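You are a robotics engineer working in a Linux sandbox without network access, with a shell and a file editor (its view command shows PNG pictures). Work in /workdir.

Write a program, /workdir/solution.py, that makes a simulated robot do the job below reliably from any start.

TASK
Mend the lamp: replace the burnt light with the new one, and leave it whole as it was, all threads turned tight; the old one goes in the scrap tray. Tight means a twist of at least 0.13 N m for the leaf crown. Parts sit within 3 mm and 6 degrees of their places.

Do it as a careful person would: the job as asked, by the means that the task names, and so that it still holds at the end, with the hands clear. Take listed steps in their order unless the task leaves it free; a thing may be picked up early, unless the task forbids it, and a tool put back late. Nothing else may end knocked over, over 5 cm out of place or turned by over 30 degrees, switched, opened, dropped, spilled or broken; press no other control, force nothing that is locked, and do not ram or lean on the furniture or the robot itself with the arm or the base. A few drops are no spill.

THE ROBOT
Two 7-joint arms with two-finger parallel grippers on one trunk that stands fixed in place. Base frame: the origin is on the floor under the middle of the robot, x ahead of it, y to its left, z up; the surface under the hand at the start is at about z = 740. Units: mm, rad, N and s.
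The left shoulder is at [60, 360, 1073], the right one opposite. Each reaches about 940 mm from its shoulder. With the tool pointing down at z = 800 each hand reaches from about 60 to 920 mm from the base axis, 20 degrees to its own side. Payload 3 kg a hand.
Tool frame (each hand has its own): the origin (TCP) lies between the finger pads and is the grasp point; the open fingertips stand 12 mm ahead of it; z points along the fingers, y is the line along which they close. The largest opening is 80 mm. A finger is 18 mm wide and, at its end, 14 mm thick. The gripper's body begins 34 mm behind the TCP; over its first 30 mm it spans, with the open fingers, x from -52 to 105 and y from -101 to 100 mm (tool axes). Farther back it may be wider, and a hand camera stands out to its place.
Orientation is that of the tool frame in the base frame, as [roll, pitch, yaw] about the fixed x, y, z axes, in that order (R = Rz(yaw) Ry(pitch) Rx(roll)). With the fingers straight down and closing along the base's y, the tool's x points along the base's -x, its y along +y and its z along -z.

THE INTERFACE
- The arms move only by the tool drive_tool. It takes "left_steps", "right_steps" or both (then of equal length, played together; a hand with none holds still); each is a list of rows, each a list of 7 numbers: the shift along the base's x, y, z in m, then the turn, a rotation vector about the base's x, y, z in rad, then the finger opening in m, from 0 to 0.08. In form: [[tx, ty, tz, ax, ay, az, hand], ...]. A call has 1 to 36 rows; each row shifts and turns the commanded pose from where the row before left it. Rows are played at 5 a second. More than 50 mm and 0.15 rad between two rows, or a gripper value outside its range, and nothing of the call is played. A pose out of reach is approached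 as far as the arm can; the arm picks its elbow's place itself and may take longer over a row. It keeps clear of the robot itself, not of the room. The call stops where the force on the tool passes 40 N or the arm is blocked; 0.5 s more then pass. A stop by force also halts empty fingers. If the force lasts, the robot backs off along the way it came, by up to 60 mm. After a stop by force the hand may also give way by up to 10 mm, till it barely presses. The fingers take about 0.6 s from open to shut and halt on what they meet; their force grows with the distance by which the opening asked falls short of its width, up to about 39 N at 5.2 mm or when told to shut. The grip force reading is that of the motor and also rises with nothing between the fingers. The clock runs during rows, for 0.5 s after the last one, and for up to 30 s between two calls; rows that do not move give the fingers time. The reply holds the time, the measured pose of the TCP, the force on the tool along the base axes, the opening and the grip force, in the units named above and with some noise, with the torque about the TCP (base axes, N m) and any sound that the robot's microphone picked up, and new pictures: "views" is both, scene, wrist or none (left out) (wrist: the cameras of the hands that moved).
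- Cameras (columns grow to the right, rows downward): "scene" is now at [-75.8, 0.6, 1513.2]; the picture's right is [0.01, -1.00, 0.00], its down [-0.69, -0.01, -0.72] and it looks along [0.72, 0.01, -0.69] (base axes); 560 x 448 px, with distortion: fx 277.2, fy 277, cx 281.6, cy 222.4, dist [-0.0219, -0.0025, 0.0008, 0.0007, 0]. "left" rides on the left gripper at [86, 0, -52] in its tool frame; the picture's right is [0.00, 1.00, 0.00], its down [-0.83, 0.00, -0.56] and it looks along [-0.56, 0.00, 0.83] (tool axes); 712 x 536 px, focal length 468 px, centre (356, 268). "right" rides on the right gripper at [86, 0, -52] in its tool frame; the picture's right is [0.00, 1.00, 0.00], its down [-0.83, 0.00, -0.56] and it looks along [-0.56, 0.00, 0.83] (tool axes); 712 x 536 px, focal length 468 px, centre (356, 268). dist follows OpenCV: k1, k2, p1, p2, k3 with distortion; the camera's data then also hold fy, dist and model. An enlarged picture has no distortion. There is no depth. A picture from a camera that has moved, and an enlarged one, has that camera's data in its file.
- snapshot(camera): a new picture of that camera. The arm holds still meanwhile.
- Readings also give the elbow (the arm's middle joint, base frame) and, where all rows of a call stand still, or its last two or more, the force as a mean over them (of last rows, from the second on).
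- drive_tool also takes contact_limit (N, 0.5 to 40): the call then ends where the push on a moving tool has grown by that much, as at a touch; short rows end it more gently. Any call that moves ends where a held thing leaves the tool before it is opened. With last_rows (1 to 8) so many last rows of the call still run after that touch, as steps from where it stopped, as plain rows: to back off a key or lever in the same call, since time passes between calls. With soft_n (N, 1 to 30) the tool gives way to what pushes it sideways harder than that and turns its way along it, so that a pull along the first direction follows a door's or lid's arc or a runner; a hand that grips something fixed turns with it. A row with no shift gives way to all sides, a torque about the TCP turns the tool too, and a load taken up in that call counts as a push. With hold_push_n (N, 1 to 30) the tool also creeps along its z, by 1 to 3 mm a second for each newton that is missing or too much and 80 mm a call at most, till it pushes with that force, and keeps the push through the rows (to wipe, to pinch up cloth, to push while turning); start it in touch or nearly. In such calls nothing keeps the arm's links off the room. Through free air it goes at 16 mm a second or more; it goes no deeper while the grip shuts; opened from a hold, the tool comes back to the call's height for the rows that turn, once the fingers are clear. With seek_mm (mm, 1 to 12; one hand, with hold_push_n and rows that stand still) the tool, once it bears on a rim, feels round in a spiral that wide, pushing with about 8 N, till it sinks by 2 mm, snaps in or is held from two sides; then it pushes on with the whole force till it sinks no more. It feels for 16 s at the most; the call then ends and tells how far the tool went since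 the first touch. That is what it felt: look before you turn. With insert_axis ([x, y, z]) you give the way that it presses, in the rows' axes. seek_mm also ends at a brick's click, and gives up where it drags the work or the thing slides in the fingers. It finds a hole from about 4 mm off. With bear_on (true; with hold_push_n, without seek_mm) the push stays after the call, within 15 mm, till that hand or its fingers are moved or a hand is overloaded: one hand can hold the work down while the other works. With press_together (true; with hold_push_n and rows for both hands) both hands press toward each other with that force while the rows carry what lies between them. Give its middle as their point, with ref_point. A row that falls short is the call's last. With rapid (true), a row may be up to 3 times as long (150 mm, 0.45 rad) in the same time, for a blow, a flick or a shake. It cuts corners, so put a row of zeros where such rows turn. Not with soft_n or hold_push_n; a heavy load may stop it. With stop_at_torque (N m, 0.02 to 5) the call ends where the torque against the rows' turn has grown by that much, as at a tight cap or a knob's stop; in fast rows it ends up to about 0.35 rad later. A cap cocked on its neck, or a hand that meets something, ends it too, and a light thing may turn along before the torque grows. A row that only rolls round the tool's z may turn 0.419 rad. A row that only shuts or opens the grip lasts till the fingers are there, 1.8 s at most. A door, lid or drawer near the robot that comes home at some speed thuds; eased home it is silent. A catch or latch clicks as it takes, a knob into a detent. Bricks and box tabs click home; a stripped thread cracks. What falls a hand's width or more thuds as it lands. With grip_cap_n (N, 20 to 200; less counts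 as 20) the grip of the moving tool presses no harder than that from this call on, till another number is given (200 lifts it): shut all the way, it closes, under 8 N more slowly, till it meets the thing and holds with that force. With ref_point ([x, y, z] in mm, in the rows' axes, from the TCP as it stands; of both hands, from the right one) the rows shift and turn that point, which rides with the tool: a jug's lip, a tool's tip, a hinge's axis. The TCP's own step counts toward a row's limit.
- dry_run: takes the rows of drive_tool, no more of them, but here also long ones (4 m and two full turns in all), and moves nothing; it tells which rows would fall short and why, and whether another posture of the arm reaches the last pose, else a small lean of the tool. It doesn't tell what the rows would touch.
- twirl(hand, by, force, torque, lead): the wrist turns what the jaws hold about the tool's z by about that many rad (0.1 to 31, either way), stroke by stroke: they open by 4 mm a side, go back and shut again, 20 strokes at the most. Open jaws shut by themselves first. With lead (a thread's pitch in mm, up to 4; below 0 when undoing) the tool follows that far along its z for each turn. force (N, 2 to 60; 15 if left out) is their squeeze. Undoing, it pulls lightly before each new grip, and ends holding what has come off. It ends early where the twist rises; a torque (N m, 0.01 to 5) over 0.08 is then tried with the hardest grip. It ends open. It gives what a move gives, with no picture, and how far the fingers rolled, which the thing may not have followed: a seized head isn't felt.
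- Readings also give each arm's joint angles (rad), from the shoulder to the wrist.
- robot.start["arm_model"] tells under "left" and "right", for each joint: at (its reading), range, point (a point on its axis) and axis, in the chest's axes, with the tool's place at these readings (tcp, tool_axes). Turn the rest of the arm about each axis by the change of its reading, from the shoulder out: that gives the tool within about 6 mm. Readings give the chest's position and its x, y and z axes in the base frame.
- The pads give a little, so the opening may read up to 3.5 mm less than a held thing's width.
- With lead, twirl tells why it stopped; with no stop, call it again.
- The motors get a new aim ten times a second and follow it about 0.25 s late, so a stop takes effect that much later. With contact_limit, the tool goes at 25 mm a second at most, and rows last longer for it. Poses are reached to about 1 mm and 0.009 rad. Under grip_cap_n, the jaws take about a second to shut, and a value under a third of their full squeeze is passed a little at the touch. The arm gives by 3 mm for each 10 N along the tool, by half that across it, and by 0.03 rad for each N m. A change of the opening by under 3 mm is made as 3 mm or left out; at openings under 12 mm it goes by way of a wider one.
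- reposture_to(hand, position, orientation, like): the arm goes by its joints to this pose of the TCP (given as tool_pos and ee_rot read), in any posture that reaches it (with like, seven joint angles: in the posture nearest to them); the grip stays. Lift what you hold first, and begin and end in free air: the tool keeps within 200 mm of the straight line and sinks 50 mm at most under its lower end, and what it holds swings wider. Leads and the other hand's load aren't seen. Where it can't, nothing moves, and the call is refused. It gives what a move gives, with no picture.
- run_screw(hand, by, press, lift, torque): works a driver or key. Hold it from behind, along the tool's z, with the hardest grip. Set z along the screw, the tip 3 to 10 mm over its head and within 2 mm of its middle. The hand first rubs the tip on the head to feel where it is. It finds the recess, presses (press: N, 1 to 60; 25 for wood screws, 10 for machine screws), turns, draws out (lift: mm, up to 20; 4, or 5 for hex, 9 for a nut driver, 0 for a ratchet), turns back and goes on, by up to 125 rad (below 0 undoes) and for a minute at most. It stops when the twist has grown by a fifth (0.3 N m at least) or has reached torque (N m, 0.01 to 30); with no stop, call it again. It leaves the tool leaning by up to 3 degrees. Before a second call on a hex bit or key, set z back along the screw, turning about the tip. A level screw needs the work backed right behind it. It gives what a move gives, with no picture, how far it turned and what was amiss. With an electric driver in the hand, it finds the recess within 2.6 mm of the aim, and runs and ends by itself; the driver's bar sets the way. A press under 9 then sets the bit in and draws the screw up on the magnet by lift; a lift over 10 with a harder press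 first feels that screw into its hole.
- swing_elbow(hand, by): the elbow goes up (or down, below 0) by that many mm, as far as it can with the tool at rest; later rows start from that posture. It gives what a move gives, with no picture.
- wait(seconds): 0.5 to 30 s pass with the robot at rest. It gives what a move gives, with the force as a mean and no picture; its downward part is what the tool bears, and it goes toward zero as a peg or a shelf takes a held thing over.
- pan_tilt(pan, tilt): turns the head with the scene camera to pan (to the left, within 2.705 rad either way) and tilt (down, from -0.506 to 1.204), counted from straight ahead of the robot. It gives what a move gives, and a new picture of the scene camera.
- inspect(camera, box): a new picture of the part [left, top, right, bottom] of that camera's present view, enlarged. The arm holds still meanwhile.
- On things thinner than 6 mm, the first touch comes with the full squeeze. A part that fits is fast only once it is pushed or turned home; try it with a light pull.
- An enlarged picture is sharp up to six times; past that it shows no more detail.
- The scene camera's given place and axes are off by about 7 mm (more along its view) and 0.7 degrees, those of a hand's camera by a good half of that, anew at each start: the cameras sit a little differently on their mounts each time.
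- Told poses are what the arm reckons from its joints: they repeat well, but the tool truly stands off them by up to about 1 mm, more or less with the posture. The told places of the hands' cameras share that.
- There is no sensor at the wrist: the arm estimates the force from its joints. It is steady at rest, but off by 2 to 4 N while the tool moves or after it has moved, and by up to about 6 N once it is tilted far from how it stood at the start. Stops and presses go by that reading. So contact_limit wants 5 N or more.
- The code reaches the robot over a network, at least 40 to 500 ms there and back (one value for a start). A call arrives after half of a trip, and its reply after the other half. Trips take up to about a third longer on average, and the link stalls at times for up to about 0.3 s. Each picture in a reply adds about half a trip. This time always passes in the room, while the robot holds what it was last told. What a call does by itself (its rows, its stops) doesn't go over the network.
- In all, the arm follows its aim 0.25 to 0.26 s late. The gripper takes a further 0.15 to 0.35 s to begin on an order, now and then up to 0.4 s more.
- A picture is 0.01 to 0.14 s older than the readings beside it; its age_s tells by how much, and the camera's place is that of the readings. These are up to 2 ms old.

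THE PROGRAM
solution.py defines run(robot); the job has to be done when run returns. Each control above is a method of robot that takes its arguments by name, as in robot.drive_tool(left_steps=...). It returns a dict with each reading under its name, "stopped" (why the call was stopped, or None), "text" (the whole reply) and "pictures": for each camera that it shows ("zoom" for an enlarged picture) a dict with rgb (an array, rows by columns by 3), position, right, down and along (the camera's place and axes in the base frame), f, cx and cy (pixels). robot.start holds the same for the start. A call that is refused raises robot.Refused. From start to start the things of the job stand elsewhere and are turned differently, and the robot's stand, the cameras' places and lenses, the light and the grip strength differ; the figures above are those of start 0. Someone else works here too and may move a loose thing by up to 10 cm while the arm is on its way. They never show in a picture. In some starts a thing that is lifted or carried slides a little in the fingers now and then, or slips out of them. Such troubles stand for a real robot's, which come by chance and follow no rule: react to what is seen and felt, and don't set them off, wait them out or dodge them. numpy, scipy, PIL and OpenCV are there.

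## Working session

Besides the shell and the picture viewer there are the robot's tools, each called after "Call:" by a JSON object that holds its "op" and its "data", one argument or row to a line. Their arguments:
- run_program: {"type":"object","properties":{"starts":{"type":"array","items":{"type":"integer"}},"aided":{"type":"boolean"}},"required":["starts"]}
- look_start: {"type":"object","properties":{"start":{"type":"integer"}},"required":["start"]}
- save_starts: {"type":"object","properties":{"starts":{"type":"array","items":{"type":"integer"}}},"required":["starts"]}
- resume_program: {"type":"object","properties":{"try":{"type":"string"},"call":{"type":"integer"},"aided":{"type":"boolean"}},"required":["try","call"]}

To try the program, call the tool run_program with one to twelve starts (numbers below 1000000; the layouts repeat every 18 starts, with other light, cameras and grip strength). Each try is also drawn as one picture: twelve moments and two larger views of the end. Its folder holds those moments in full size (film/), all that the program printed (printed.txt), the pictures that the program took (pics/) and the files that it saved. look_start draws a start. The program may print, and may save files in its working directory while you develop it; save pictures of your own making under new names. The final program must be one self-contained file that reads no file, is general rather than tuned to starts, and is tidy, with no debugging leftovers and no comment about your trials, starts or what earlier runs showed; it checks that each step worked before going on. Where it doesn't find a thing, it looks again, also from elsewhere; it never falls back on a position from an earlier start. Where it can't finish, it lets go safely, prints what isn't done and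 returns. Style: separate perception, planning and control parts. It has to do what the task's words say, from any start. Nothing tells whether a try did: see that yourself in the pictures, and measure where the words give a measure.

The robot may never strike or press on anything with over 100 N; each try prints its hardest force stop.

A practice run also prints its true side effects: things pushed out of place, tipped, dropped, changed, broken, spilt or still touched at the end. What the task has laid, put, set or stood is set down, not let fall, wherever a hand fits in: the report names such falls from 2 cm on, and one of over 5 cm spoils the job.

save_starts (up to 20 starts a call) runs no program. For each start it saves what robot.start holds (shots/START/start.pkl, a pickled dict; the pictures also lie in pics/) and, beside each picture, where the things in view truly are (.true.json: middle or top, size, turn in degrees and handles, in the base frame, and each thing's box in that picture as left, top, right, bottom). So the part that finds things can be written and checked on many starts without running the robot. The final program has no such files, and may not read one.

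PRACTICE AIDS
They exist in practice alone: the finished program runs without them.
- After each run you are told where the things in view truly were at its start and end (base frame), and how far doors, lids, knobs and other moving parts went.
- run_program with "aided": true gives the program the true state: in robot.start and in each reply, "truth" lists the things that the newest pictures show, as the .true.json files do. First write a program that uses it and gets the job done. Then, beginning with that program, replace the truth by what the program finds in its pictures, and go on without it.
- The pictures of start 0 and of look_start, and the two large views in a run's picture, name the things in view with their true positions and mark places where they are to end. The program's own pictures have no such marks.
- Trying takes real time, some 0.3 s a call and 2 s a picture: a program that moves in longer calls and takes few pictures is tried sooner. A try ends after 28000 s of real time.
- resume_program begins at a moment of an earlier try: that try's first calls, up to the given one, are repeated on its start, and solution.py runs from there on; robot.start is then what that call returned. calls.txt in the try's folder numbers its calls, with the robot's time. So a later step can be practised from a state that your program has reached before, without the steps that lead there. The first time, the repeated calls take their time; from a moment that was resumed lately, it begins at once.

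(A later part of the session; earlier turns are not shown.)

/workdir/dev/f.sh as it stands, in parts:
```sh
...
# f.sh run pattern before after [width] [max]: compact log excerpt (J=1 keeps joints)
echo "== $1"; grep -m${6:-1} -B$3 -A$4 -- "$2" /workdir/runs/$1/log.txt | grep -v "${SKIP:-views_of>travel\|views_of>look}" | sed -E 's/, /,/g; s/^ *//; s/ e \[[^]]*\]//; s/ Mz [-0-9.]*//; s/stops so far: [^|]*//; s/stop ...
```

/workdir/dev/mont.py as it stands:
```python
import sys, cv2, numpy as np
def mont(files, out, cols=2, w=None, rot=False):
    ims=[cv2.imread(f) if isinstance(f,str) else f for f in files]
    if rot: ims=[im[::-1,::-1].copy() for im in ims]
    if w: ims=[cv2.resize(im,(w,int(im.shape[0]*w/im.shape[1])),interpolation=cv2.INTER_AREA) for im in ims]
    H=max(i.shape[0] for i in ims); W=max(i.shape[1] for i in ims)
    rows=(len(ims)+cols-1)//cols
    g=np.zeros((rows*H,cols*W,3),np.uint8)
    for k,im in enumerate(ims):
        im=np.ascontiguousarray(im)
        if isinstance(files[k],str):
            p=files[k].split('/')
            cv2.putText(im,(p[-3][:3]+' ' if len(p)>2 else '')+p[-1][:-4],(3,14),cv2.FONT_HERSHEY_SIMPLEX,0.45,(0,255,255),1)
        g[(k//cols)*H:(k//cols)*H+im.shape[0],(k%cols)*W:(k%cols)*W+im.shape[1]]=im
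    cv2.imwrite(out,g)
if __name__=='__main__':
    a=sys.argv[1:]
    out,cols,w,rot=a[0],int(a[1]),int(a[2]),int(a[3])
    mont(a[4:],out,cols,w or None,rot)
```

Call:
{"op": "run_program", "data": {
  "starts": [324,325,326,327,328,329,330,331,335,336,337,338],
  "aided": true
}}

```text
start 324: the program ran to its end; ended at 2031 s after 898 calls; force stops 0; side effects: none; picture: runs/054_start324/film.png
truly, at the start (base frame, mm): citrine shade middle [735.0, 210.0, 804.0], turned -90.0 degrees; brass collar middle [735.0, 210.0, 842.0], turned -90.0 degrees; new light middle [622.0, 158.0, 748.0], turned 0.0 degrees; leaf crown middle [735.0, 210.0, 871.0], turned -90.0 degrees; scrap tray top [725.0, -40.0, 744.0], turned -90.0 degrees; scrap tray middle [725.0, -40.0, 751.0], turned -90.0 degrees; marble lamp foot middle [735.0, 210.0, 800.0], turned -90.0 degrees
truly, at the end (base frame, mm): frosted diffuser middle [736.0, 210.0, 798.0], turned -90.0 degrees; citrine shade middle [853.0, 232.0, 779.0], turned -100.0 degrees; brass collar middle [562.0, 260.0, 747.0], turned -74.0 degrees; new light middle [622.0, 158.0, 748.0], turned 0.0 degrees; leaf crown middle [706.0, 404.0, 762.0], turned 119.0 degrees; scrap tray top [725.0, -40.0, 744.0], turned -90.0 degrees
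204 setback: no hand got at the leaf crown; 380 setback: no hand got at the brass collar; 719 citrine shade isn't to be seen; 926 citrine shade isn't to be seen; 1618 setback: no hand got at the citrine shade; 1926 setback: no hand got at the citrine shade; 1959 setback: no finger gets behind the citrine shade; 1998 setback: no finger gets behind the citrine shade; 1998 GAVE UP;

start 325: the program ran to its end; ended at 672 s after 359 calls; force stops 0; side effects: none; picture: runs/054_start325/film.png
truly, at the start (base frame, mm): citrine shade middle [635.0, 10.0, 804.0], turned -90.0 degrees; brass collar middle [635.0, 10.0, 842.0], turned -90.0 degrees; new light middle [669.0, -133.0, 748.0], turned 95.0 degrees; leaf crown middle [635.0, 10.0, 871.0], turned -90.0 degrees; scrap tray top [625.0, -240.0, 744.0], turned -90.0 degrees; scrap tray middle [625.0, -240.0, 751.0], turned -90.0 degrees; marble lamp foot middle [635.0, 10.0, 800.0], turned -90.0 degrees
truly, at the end (base frame, mm): frosted diffuser middle [443.0, -4.0, 770.0], turned 61.0 degrees; citrine shade middle [754.0, 284.0, 776.0], turned 98.0 degrees; brass collar middle [658.0, 188.0, 747.0], turned -54.0 degrees; new light middle [669.0, -133.0, 748.0], turned 95.0 degrees; leaf crown middle [491.0, -173.0, 762.0], turned 130.0 degrees; burnt light middle [634.0, 10.0, 776.0], turned -90.0 degrees; scrap tray top [625.0, -240.0, 744.0], turned -90.0 degrees
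204 setback: no hand got at the brass collar; 319 setback: no hand got at the citrine shade; 359 hand met something on its way to the citrine shade; 587 setback: no hand got at the frosted diffuser; 653 ALL OK;

start 326: the program ran to its end; ended at 655 s after 338 calls; force stops 0; side effects: none; picture: runs/054_start326/film.png
truly, at the start (base frame, mm): citrine shade middle [685.0, 110.0, 804.0], turned -90.0 degrees; brass collar middle [685.0, 110.0, 842.0], turned -90.0 degrees; new light middle [752.0, -86.0, 748.0], turned 58.0 degrees; leaf crown middle [685.0, 110.0, 871.0], turned -90.0 degrees; scrap tray top [644.0, -128.0, 744.0], turned 126.0 degrees; scrap tray middle [644.0, -128.0, 751.0], turned 126.0 degrees; marble lamp foot middle [685.0, 110.0, 800.0], turned -90.0 degrees
truly, at the end (base frame, mm): frosted diffuser middle [633.0, 381.0, 770.0], turned -133.0 degrees; citrine shade middle [779.0, 429.0, 776.0], turned 135.0 degrees; brass collar middle [539.0, 188.0, 747.0], turned -88.0 degrees; new light middle [752.0, -86.0, 748.0], turned 58.0 degrees; leaf crown middle [731.0, 308.0, 762.0], turned -177.0 degrees; burnt light middle [685.0, 111.0, 776.0], turned -90.0 degrees; scrap tray top [644.0, -128.0, 744.0], turned 126.0 degrees
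199 setback: no hand got at the leaf crown; 348 setback: no hand got at the citrine shade; 583 setback: no hand got at the frosted diffuser; 646 ALL OK;

start 327: the program ran to its end; ended at 666 s after 248 calls; force stops 0; side effects: none; picture: runs/054_start327/film.png
truly, at the start (base frame, mm): citrine shade middle [785.0, 10.0, 804.0], turned -90.0 degrees; brass collar middle [785.0, 10.0, 842.0], turned -90.0 degrees; new light middle [649.0, -52.0, 748.0], turned 151.0 degrees; leaf crown middle [785.0, 10.0, 871.0], turned -90.0 degrees; scrap tray top [761.0, -230.0, 744.0], turned -56.0 degrees; scrap tray middle [761.0, -230.0, 751.0], turned -56.0 degrees; marble lamp foot middle [785.0, 10.0, 800.0], turned -90.0 degrees
truly, at the end (base frame, mm): frosted diffuser middle [785.0, 9.0, 798.0], turned -90.0 degrees; citrine shade middle [918.0, 127.0, 767.0], turned -47.0 degrees; brass collar middle [753.0, 188.0, 747.0], turned -78.0 degrees; new light middle [649.0, -52.0, 748.0], turned 151.0 degrees; leaf crown middle [659.0, 116.0, 762.0], turned 152.0 degrees; scrap tray top [761.0, -230.0, 744.0], turned -56.0 degrees
299 left arm fell short; 326 setback: no finger gets behind the citrine shade; 367 setback: no finger gets behind the citrine shade; 637 GAVE UP;

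start 328: the program ran to its end; ended at 589 s after 340 calls; force stops 0; side effects: none; picture: runs/054_start328/film.png
truly, at the start (base frame, mm): citrine shade middle [785.0, 160.0, 804.0], turned -90.0 degrees; brass collar middle [785.0, 160.0, 842.0], turned -90.0 degrees; new light middle [645.0, 48.0, 748.0], turned 108.0 degrees; leaf crown middle [785.0, 160.0, 871.0], turned -90.0 degrees; scrap tray top [775.0, -90.0, 744.0], turned -90.0 degrees; scrap tray middle [775.0, -90.0, 751.0], turned -90.0 degrees; marble lamp foot middle [785.0, 160.0, 800.0], turned -90.0 degrees
truly, at the end (base frame, mm): frosted diffuser middle [682.0, 404.0, 770.0], turned -71.0 degrees; citrine shade middle [778.0, 333.0, 776.0], turned -79.0 degrees; brass collar middle [658.0, 283.0, 747.0], turned -64.0 degrees; new light middle [661.0, 18.0, 748.0], turned 106.0 degrees; leaf crown middle [611.0, 163.0, 762.0], turned 166.0 degrees; burnt light middle [785.0, 160.0, 776.0], turned -90.0 degrees; scrap tray top [775.0, -90.0, 744.0], turned -90.0 degrees
184 setback: no hand got at the leaf crown; 324 setback: no hand got at the brass collar; 500 setback: no hand got at the new light; 578 ALL OK;

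start 329: the program ran to its end; ended at 637 s after 335 calls; force stops 0; side effects: none; picture: runs/054_start329/film.png
truly, at the start (base frame, mm): citrine shade middle [735.0, 110.0, 804.0], turned -90.0 degrees; brass collar middle [735.0, 110.0, 842.0], turned -90.0 degrees; new light middle [754.0, -18.0, 748.0], turned 24.0 degrees; leaf crown middle [735.0, 110.0, 871.0], turned -90.0 degrees; scrap tray top [725.0, -140.0, 744.0], turned -90.0 degrees; marble lamp foot middle [735.0, 110.0, 800.0], turned -90.0 degrees; scrap tray middle [725.0, -140.0, 751.0], turned -90.0 degrees
truly, at the end (base frame, mm): frosted diffuser middle [561.0, 164.0, 770.0], turned -74.0 degrees; citrine shade middle [777.0, 333.0, 776.0], turned 179.0 degrees; brass collar middle [609.0, -53.0, 747.0], turned -107.0 degrees; new light middle [586.0, 43.0, 748.0], turned -89.0 degrees; leaf crown middle [657.0, 260.0, 762.0], turned 159.0 degrees; burnt light middle [735.0, 110.0, 776.0], turned -90.0 degrees; scrap tray top [725.0, -140.0, 744.0], turned -90.0 degrees
224 setback: no hand got at the brass collar; 370 setback: no hand got at the citrine shade; 578 setback: no hand got at the new light; 625 ALL OK;

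start 330: the program ran to its end; ended at 1007 s after 472 calls; force stops 0; side effects: none; picture: runs/054_start330/film.png
truly, at the start (base frame, mm): citrine shade middle [635.0, 160.0, 804.0], turned -90.0 degrees; brass collar middle [635.0, 160.0, 842.0], turned -90.0 degrees; new light middle [523.0, 114.0, 748.0], turned 66.0 degrees; leaf crown middle [635.0, 160.0, 871.0], turned -90.0 degrees; scrap tray top [519.0, -16.0, 744.0], turned -107.0 degrees; marble lamp foot middle [635.0, 160.0, 800.0], turned -90.0 degrees; scrap tray middle [519.0, -16.0, 751.0], turned -107.0 degrees
truly, at the end (base frame, mm): frosted diffuser middle [511.0, -171.0, 770.0], turned 46.0 degrees; citrine shade middle [634.0, -75.0, 776.0], turned -108.0 degrees; brass collar middle [658.0, 381.0, 747.0], turned 59.0 degrees; new light middle [589.0, 502.0, 748.0], turned 137.0 degrees; leaf crown middle [539.0, 380.0, 762.0], turned 64.0 degrees; burnt light middle [636.0, 159.0, 776.0], turned -90.0 degrees; scrap tray top [519.0, -16.0, 744.0], turned -107.0 degrees
231 leaf crown isn't where it was; 309 setback: no hand got at the brass collar; 388 brass collar isn't where it was; 576 setback: no hand got at the frosted diffuser; 664 fingers didn't shut on the frosted diffuser; 881 setback: no hand got at the new light; 982 ALL OK;

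start 331: the program ran to its end; ended at 705 s after 380 calls; force stops 0; side effects: none; picture: runs/054_start331/film.png
truly, at the start (base frame, mm): citrine shade middle [685.0, 10.0, 804.0], turned -90.0 degrees; brass collar middle [685.0, 10.0, 842.0], turned -90.0 degrees; new light middle [596.0, 124.0, 748.0], turned -78.0 degrees; leaf crown middle [685.0, 10.0, 871.0], turned -90.0 degrees; scrap tray top [675.0, -240.0, 744.0], turned -90.0 degrees; scrap tray middle [675.0, -240.0, 751.0], turned -90.0 degrees; marble lamp foot middle [685.0, 10.0, 800.0], turned -90.0 degrees
truly, at the end (base frame, mm): frosted diffuser middle [706.0, 333.0, 770.0], turned -48.0 degrees; citrine shade middle [706.0, 212.0, 776.0], turned 117.0 degrees; brass collar middle [512.0, 19.0, 747.0], turned -75.0 degrees; new light middle [645.0, 148.0, 748.0], turned -74.0 degrees; leaf crown middle [562.0, -99.0, 762.0], turned 135.0 degrees; burnt light middle [685.0, 10.0, 776.0], turned -90.0 degrees; scrap tray top [675.0, -240.0, 744.0], turned -90.0 degrees
213 setback: no hand got at the brass collar; 286 citrine shade slipped out of the hand; 341 left hand finds no free way; 456 setback: no hand got at the citrine shade; 626 setback: no hand got at the frosted diffuser; 697 ALL OK;

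start 335: the program ran to its end; ended at 678 s after 336 calls; force stops 0; side effects: none; picture: runs/054_start335/film.png
truly, at the start (base frame, mm): citrine shade middle [785.0, 10.0, 804.0], turned -90.0 degrees; brass collar middle [785.0, 10.0, 842.0], turned -90.0 degrees; new light middle [654.0, -220.0, 748.0], turned -146.0 degrees; leaf crown middle [785.0, 10.0, 871.0], turned -90.0 degrees; scrap tray top [807.0, -127.0, 744.0], turned -109.0 degrees; marble lamp foot middle [785.0, 10.0, 800.0], turned -90.0 degrees
truly, at the end (base frame, mm): frosted diffuser middle [538.0, -147.0, 770.0], turned 43.0 degrees; citrine shade middle [778.0, 285.0, 776.0], turned -173.0 degrees; brass collar middle [610.0, -4.0, 747.0], turned -114.0 degrees; new light middle [654.0, -220.0, 748.0], turned -146.0 degrees; leaf crown middle [658.0, 115.0, 762.0], turned 152.0 degrees; burnt light middle [785.0, 10.0, 776.0], turned -90.0 degrees; scrap tray top [807.0, -127.0, 744.0], turned -109.0 degrees
282 setback: no hand got at the brass collar; 444 setback: no hand got at the citrine shade; 599 setback: no hand got at the frosted diffuser; 658 ALL OK;

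start 336: the program ran to its end; ended at 683 s after 285 calls; force stops 0; side effects: none; picture: runs/054_start336/film.png
truly, at the start (base frame, mm): citrine shade middle [735.0, 60.0, 804.0], turned -90.0 degrees; brass collar middle [735.0, 60.0, 842.0], turned -90.0 degrees; new light middle [714.0, -68.0, 748.0], turned -120.0 degrees; leaf crown middle [735.0, 60.0, 871.0], turned -90.0 degrees; scrap tray top [669.0, -157.0, 744.0], turned -1.0 degrees; scrap tray middle [669.0, -157.0, 751.0], turned -1.0 degrees; marble lamp foot middle [735.0, 60.0, 800.0], turned -90.0 degrees
truly, at the end (base frame, mm): frosted diffuser middle [735.0, 59.0, 798.0], turned -90.0 degrees; citrine shade middle [848.0, 106.0, 767.0], turned -164.0 degrees; brass collar middle [586.0, -29.0, 747.0], turned -103.0 degrees; new light middle [714.0, -68.0, 748.0], turned -120.0 degrees; leaf crown middle [586.0, 139.0, 762.0], turned 150.0 degrees; scrap tray top [669.0, -157.0, 744.0], turned -1.0 degrees
238 setback: no hand got at the citrine shade; 301 setback: no hand got at the citrine shade; 435 setback: no finger gets behind the citrine shade; 485 setback: no finger gets behind the citrine shade; 655 GAVE UP;

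start 337: the program ran to its end; ended at 827 s after 383 calls; force stops 0; side effects: none; picture: runs/054_start337/film.png
truly, at the start (base frame, mm): citrine shade middle [635.0, 160.0, 804.0], turned -90.0 degrees; brass collar middle [635.0, 160.0, 842.0], turned -90.0 degrees; new light middle [687.0, 60.0, 748.0], turned 112.0 degrees; leaf crown middle [635.0, 160.0, 871.0], turned -90.0 degrees; scrap tray top [508.0, 22.0, 744.0], turned 142.0 degrees; scrap tray middle [508.0, 22.0, 751.0], turned 142.0 degrees; marble lamp foot middle [635.0, 160.0, 800.0], turned -90.0 degrees
truly, at the end (base frame, mm): frosted diffuser middle [632.0, -76.0, 770.0], turned 16.0 degrees; citrine shade middle [634.0, 332.0, 776.0], turned 115.0 degrees; brass collar middle [641.0, 452.0, 747.0], turned -81.0 degrees; new light middle [687.0, 60.0, 748.0], turned 112.0 degrees; leaf crown middle [501.0, 416.0, 762.0], turned 70.0 degrees; burnt light middle [634.0, 160.0, 776.0], turned -90.0 degrees; scrap tray top [504.0, 17.0, 744.0], turned 139.0 degrees
205 setback: no hand got at the leaf crown; 407 leaf crown isn't where it was; 456 brass collar isn't where it was; 508 setback: no hand got at the citrine shade; 594 citrine shade slipped out of the hand; 752 setback: no hand got at the frosted diffuser; 816 ALL OK;

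start 338: the program ran to its end; ended at 772 s after 276 calls; force stops 0; side effects: none; picture: runs/054_start338/film.png
truly, at the start (base frame, mm): citrine shade middle [785.0, 60.0, 804.0], turned -90.0 degrees; brass collar middle [785.0, 60.0, 842.0], turned -90.0 degrees; new light middle [659.0, -77.0, 748.0], turned 96.0 degrees; leaf crown middle [785.0, 60.0, 871.0], turned -90.0 degrees; scrap tray top [775.0, -190.0, 744.0], turned -90.0 degrees; scrap tray middle [775.0, -190.0, 751.0], turned -90.0 degrees; marble lamp foot middle [785.0, 60.0, 800.0], turned -90.0 degrees
truly, at the end (base frame, mm): frosted diffuser middle [784.0, 59.0, 798.0], turned -90.0 degrees; citrine shade middle [892.0, 108.0, 777.0], turned -89.0 degrees; brass collar middle [611.0, 44.0, 747.0], turned -78.0 degrees; new light middle [659.0, -77.0, 748.0], turned 96.0 degrees; leaf crown middle [682.0, 188.0, 762.0], turned 154.0 degrees; scrap tray top [775.0, -190.0, 744.0], turned -90.0 degrees
224 setback: no hand got at the brass collar; 329 setback: no finger gets behind the citrine shade; 371 setback: no finger gets behind the citrine shade; 744 GAVE UP;
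```

```bash
cd /workdir; grep SWEEP runs/054*/log.txt | sed 's/runs.054_start//; s/.log.txt:SWEEP [a-z]*//; s/\.0//g'; python dev/mont.py pics/m.png 4 470 0 $(for s in 324 327 336 338; do ls runs/054_start$s/pics/*.png | sort -t/ -k4 -n | tail -2; done)
```

```text
324 crown f at [35, 92] t87 L g80 l0 turn2 plan [-42, 101] got [-43, 94, -1] tilt 89
324 collar f at [-61, 77] t0 L g80 l0 turn2 plan [-120, -32] got [-116, -31, -3] tilt 0
324 shade f at [109, -13] t55 L g80 l0.8 turn-2 plan [0, 49] got [4, 22, 0] tilt 53
324 shade REAL at [113, 9] t53 L g80 l-0.3 turn2 plan [6, 49] got [4, 13, -1] tilt 57
325 collar f at [70, 67] t0 R g80 l-0.3 turn2 plan [-47, 115] got [-46, 110, 0] tilt 0
325 shade f at [129, -22] t89 R g80 l0 turn2 plan [-16, 123] got [-15, 117, -1] tilt 90
325 diffuser f at [-45, -126] t91 R g80 l0 turn2 plan [-75, 98] got [-69, 94, 0] tilt 90
326 crown f at [68, 70] t0 L g80 l0.2 turn2 plan [-28, 105] got [-26, 103, 0] tilt 0
326 shade f at [128, 26] t90 L g80 l0 turn2 plan [-16, 123] got [-19, 115, -1] tilt 90
326 diffuser f at [-41, 130] t90 R g0 l0.6 turn-2 plan [-32, 120] got [-14, 102, 0] tilt 90
327 shade f at [105, 92] t90 L g80 l-0.3 turn-3 plan [35, 35] got [28, 26, -1] tilt 90
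328 crown f at [-71, -56] t0 R g80 l0 turn2 plan [-107, 62] got [-104, 60, 0] tilt 0
328 collar f at [-76, -71] t0 R g0 l0 turn2 plan [-62, 107] got [-59, 103, 0] tilt 0
328 light f at [-29, -97] t180 R g80 l0 turn2 plan [-101, -42] got [-96, -44, 0] tilt 180
329 collar f at [70, -47] t35 L g80 l0.2 turn2 plan [-20, -76] got [-3, -18, -8] tilt 0
329 shade f at [128, 34] t90 L g80 l-0.3 turn2 plan [0, 124] got [-4, 114, -1] tilt 90
329 light f at [-74, -54] t0 L g80 l0.8 turn-2 plan [-86, 66] got [-82, 66, 0] tilt 0
330 collar f at [-39, 121] t180 L g80 l0 turn2 plan [62, 107] got [0, 0, 0] tilt 180
330 diffuser f at [125, -57] t90 L g80 l0.2 turn-2 plan [-47, -115] got [-46, -107, 0] tilt 90
330 light f at [-10, 72] t180 L g80 l0.2 turn2 plan [-108, -14] got [-104, 27, -32] tilt 180
331 collar f at [-71, 67] t0 R g80 l0.4 turn2 plan [-107, -62] got [-103, -60, 0] tilt 0
331 shade f at [130, -6] t90 R g80 l-0.3 turn2 plan [-32, 120] got [-1, 27, -1] tilt 90
331 diffuser f at [68, 60] t0 R g80 l0.2 turn-2 plan [-28, 105] got [-19, 73, 0] tilt 0
335 collar f at [-83, -20] t20 R g80 l0.4 turn2 plan [-98, -75] got [0, 0, 0] tilt 23
335 shade f at [3, 163] t90 L g80 l0.2 turn-3 plan [-14, 108] got [-12, 56, 0] tilt 90
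335 diffuser f at [-74, -76] t90 R g80 l0 turn2 plan [-120, -32] got [-115, -35, 0] tilt 90
336 shade f at [52, -158] t90 R g0 l-0.3 turn2 plan [54, 94] got [66, 71, 0] tilt 90
336 shade REAL at [118, -87] t90 R g0 l0.6 turn-2 plan [-14, 108] got [-4, 107, -1] tilt 90
336 shade REAL at [114, 20] t90 R g0 l0.6 turn-2 plan [-2, 19] got [-1, 20, 0] tilt 90
336 shade REAL at [113, 40] t91 R g80 l0.6 turn-2 plan [-2, 19] got [0, 6, 0] tilt 90
337 crown f at [-93, -33] t89 R g80 l0 turn2 plan [0, 124] got [4, 119, -1] tilt 89
337 shade f at [-27, 155] t90 L g0 l0.4 turn2 plan [-32, 120] got [-53, 76, 0] tilt 90
337 diffuser f at [-45, -117] t90 R g80 l0 turn2 plan [75, -98] got [61, -99, 0] tilt 90
338 collar f at [-47, -80] t23 R g80 l0 turn2 plan [-120, 32] got [-115, 33, -6] tilt 0
```

View /workdir/pics/m.png

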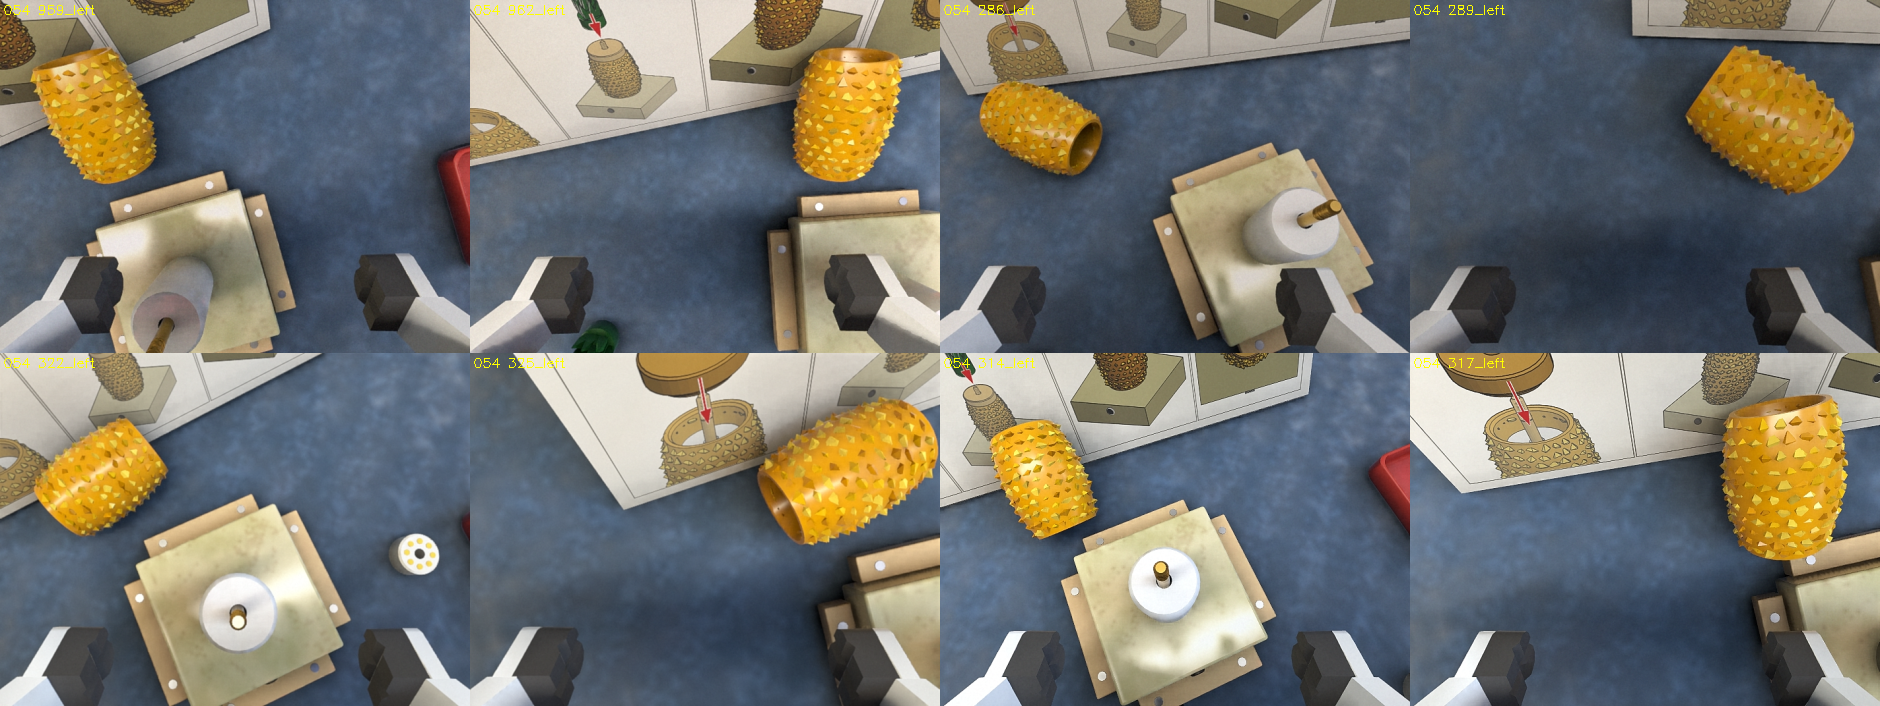

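```bash
cd /workdir; for s in 324 327 336 338; do echo == $s; grep "SEE find_part citrine\|PRINT\|sweep" runs/054_start$s/log.txt | grep -v "travel" | sed -E 's/, /,/g; s/^ *//; s/ e \[[^]]*\]//; s/ Mz [-0-9.]*//; s/ Q \[.*//' | cut -c1-170 | awk '/citrine/{f=1} f' | head -22; done
```

```text
== 324
SEE find_part citrine shade [866.1,194.1,807.9] tilt 143.6  ERR [-0.1,-0.3] z 729.0 tilt 52 ag [0.62] 9.5s
SEE find_part citrine shade None ag [] 12.7s
SEE find_part citrine shade [809.1,213.9,804.5] tilt 114.8  ERR [-8.8,-1.3] z 729.0 tilt 52 ag [0.46] 3.5s
SEE find_part citrine shade None ag [] 13.8s
SEE find_part citrine shade [814.8,198.0,763.9] tilt 81.1  ERR [5.2,3.7] z 729.0 tilt 52 ag [0.5] 9.2s
SEE find_part citrine shade None ag [] 15.5s
SEE find_part citrine shade [816.7,195.3,760.1] tilt 64.6  ERR [4.1,1.6] z 729.0 tilt 52 ag [0.45] 6.6s
SEE find_part citrine shade None ag [] 13.7s
SEE find_part citrine shade None ag [] 0.2s
SEE find_part citrine shade None ag [] 0.1s
SEE find_part citrine shade None ag [] 0.2s
SEE find_part citrine shade None ag [] 1.9s
SEE find_part citrine shade None ag [] 0.1s
SEE find_part citrine shade None ag [] 0.2s
SEE find_part citrine shade None ag [] 0.2s
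SEE find_part citrine shade None ag [] 0.2s
SEE find_part citrine shade None ag [] 0.2s
SEE find_part citrine shade None ag [] 0.2s
SEE find_part citrine shade None ag [] 0.1s
SEE find_part citrine shade None ag [] 0.2s
SEE find_part citrine shade None ag [] 0.1s
SEE find_part citrine shade None ag [] 0.2s
== 327
SEE find_part citrine shade [863.3,78.2,766.9] tilt 89.9  ERR [0.9,0.3] z 737.0 tilt 90 ag [0.87] 6.1s
SEE find_part citrine shade [862.9,77.8,767.6] tilt 90.1  ERR [0.6,-0.2] z 737.0 tilt 90 ag [0.86] 9.8s
#147 296 l sweep>feel [820.1,96.9,757.9] -2.35 -0.297 F [0.7,1.3,3.9] g 79.9 
#148 299 l pick>sweep [849.4,128.2,757.5] -2.35 -0.297 F [0.6,-1.0,2.0] g 79.9 left hand out of reach,approached as far as the arm can: row 10 (row 10: the arm is stretch
PRINT setback: the left arm fell short
SEE find_part citrine shade [891.9,102.2,767.0] tilt 90.1  ERR [0.1,-0.1] z 740.0 tilt 90 ag [0.89] 2.3s
SEE find_part citrine shade [892.0,102.3,766.5] tilt 90.2  ERR [0.2,-0.0] z 740.0 tilt 90 ag [0.85] 5.5s
PRINT setback: no finger gets behind the citrine shade
SEE find_part citrine shade [891.9,102.4,767.5] tilt 89.8  ERR [-0.0,0.2] z 740.0 tilt 90 ag [0.91] 4.9s
SEE find_part citrine shade [892.1,102.5,766.6] tilt 90.2  ERR [0.3,0.2] z 740.0 tilt 90 ag [0.84] 11.1s
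PRINT setback: no finger gets behind the citrine shade
SEE find_part citrine shade [892.3,101.8,767.5] tilt 89.7  ERR [0.3,-0.3] z 740.0 tilt 90 ag [0.92] 4.5s
SEE find_part citrine shade [892.0,102.6,767.0] tilt 90.1  ERR [0.2,0.3] z 740.0 tilt 90 ag [0.85] 8.9s
PRINT setback: no finger gets behind the citrine shade
SEE find_part citrine shade [892.0,102.1,767.6] tilt 89.9  ERR [0.1,-0.0] z 740.0 tilt 90 ag [0.91] 3.7s
SEE find_part citrine shade [892.3,102.6,766.5] tilt 90.1  ERR [0.5,0.3] z 740.0 tilt 90 ag [0.85] 10.6s
PRINT setback: no finger gets behind the citrine shade
SEE find_part citrine shade [892.1,102.0,767.5] tilt 90.0  ERR [0.2,-0.2] z 740.0 tilt 90 ag [0.89] 4.7s
SEE find_part citrine shade [892.1,102.4,766.5] tilt 90.1  ERR [0.4,0.0] z 740.0 tilt 90 ag [0.85] 10.5s
PRINT setback: no finger gets behind the citrine shade
SEE find_part citrine shade [892.0,102.4,767.2] tilt 89.8  ERR [0.1,0.2] z 740.0 tilt 90 ag [0.93] 4.5s
SEE find_part citrine shade [892.0,102.3,766.6] tilt 90.2  ERR [0.3,-0.0] z 740.0 tilt 90 ag [0.84] 8.8s
== 336
SEE find_part citrine shade [779.2,-63.0,766.7] tilt 89.8  ERR [0.1,-0.2] z 735.0 tilt 90 ag [0.44] 7.7s
SEE find_part citrine shade [778.6,-62.5,767.6] tilt 89.8  ERR [-0.4,0.4] z 735.0 tilt 90 ag [0.84] 10.0s
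#137 228 l sweep>set_opening [755.4,12.2,877.7] -0.47 0.616 F [1.7,-0.1,1.1] g 0.0 
#140 232 l sweep>feel [752.7,-151.0,771.1] -0.52 0.4 F [0.8,0.0,1.2] g 0.0 
#141 237 l pick>sweep [807.4,-56.2,769.9] -0.53 0.4 F [1.3,0.8,0.6] g 0.0 
#142 238 l pick>sweep [806.1,-59.0,770.4] -0.52 0.4 F [1.5,1.5,0.6] g 0.0 
PRINT setback: no hand got at the citrine shade
SEE find_part citrine shade [838.2,7.6,770.0] tilt 91.0  ERR [-0.2,1.7] z 730.0 tilt 90 ag [0.89] 1.7s
SEE find_part citrine shade [839.1,7.2,767.7] tilt 90.0  ERR [0.0,1.1] z 730.0 tilt 90 ag [0.83] 7.1s
#158 PIC 27 take_off>pick>sweep>engage>calibrate
#161 PIC 28 take_off>pick>sweep>engage>calibrate
#164 PIC 29 take_off>pick>sweep>engage>calibrate
#167 PIC 30 take_off>pick>sweep>engage>calibrate
#170 PIC 31 take_off>pick>sweep>engage>calibrate
#171 289 r sweep>set_opening [486.0,34.6,979.7] 0.46 0.623 F [1.8,2.8,-0.9] g 0.0 
#174 296 r sweep>feel [859.1,-94.5,771.3] 0.13 0.6 F [0.3,0.5,0.4] g 0.0 
#175 300 r pick>sweep [844.3,13.2,770.8] 0.13 0.6 F [1.2,1.5,-1.8] g 0.0 
#176 301 r pick>sweep [844.7,10.2,771.0] 0.13 0.602 F [0.6,2.0,-1.8] g 0.0 
PRINT setback: no hand got at the citrine shade
SEE find_part citrine shade [838.2,114.9,767.6] tilt 89.9  ERR [0.2,0.6] z 731.0 tilt 90 ag [0.87] 6.6s
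SEE find_part citrine shade [838.7,115.3,766.9] tilt 89.9  ERR [0.2,0.8] z 731.0 tilt 90 ag [0.86] 10.5s
#190 347 l sweep>set_opening [794.1,181.5,877.7] -0.24 0.616 F [0.9,0.0,1.1] g 0.0 
== 338
SEE find_part citrine shade [859.2,106.2,759.5] tilt 62.9  ERR [-0.8,-0.7] z 735.0 tilt 63 ag [0.74] 16.9s
SEE find_part citrine shade [859.7,105.8,758.9] tilt 62.5  ERR [-0.4,-0.5] z 735.0 tilt 63 ag [0.78] 14.4s
PRINT setback: no finger gets behind the citrine shade
SEE find_part citrine shade [859.4,106.0,759.0] tilt 62.7  ERR [-0.7,-0.8] z 735.0 tilt 63 ag [0.4] 10.0s
SEE find_part citrine shade [859.6,105.3,759.2] tilt 63.1  ERR [-0.4,-0.8] z 735.0 tilt 63 ag [0.78] 14.0s
PRINT setback: no finger gets behind the citrine shade
SEE find_part citrine shade [859.7,106.1,758.8] tilt 62.8  ERR [-0.3,-0.8] z 735.0 tilt 63 ag [0.49] 13.0s
SEE find_part citrine shade [859.8,106.0,758.9] tilt 62.5  ERR [-0.3,-0.5] z 735.0 tilt 63 ag [0.78] 15.3s
PRINT setback: no finger gets behind the citrine shade
SEE find_part citrine shade [859.4,105.9,759.0] tilt 62.7  ERR [-0.6,-0.8] z 735.0 tilt 63 ag [0.47] 11.6s
SEE find_part citrine shade [859.7,105.8,759.0] tilt 62.4  ERR [-0.5,-0.3] z 735.0 tilt 63 ag [0.75] 16.7s
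PRINT setback: no finger gets behind the citrine shade
SEE find_part citrine shade [859.4,106.1,759.0] tilt 62.7  ERR [-0.7,-0.8] z 735.0 tilt 63 ag [0.82] 11.3s
SEE find_part citrine shade [859.8,105.5,758.9] tilt 62.8  ERR [-0.3,-0.8] z 735.0 tilt 63 ag [0.78] 15.5s
PRINT setback: no finger gets behind the citrine shade
SEE find_part citrine shade [859.5,105.9,758.7] tilt 62.6  ERR [-0.6,-0.9] z 735.0 tilt 63 ag [0.84] 11.5s
SEE find_part citrine shade [859.8,105.7,759.1] tilt 62.6  ERR [-0.3,-0.5] z 735.0 tilt 63 ag [0.77] 15.0s
PRINT setback: no finger gets behind the citrine shade
SEE find_part citrine shade [859.3,106.2,758.9] tilt 62.8  ERR [-0.7,-0.7] z 735.0 tilt 63 ag [0.83] 12.7s
SEE find_part citrine shade [859.6,105.6,759.0] tilt 62.6  ERR [-0.4,-0.8] z 735.0 tilt 63 ag [0.78] 12.6s
PRINT setback: no finger gets behind the citrine shade
SEE find_part citrine shade [859.4,105.9,759.0] tilt 62.7  ERR [-0.6,-0.9] z 735.0 tilt 63 ag [0.44] 12.6s
```

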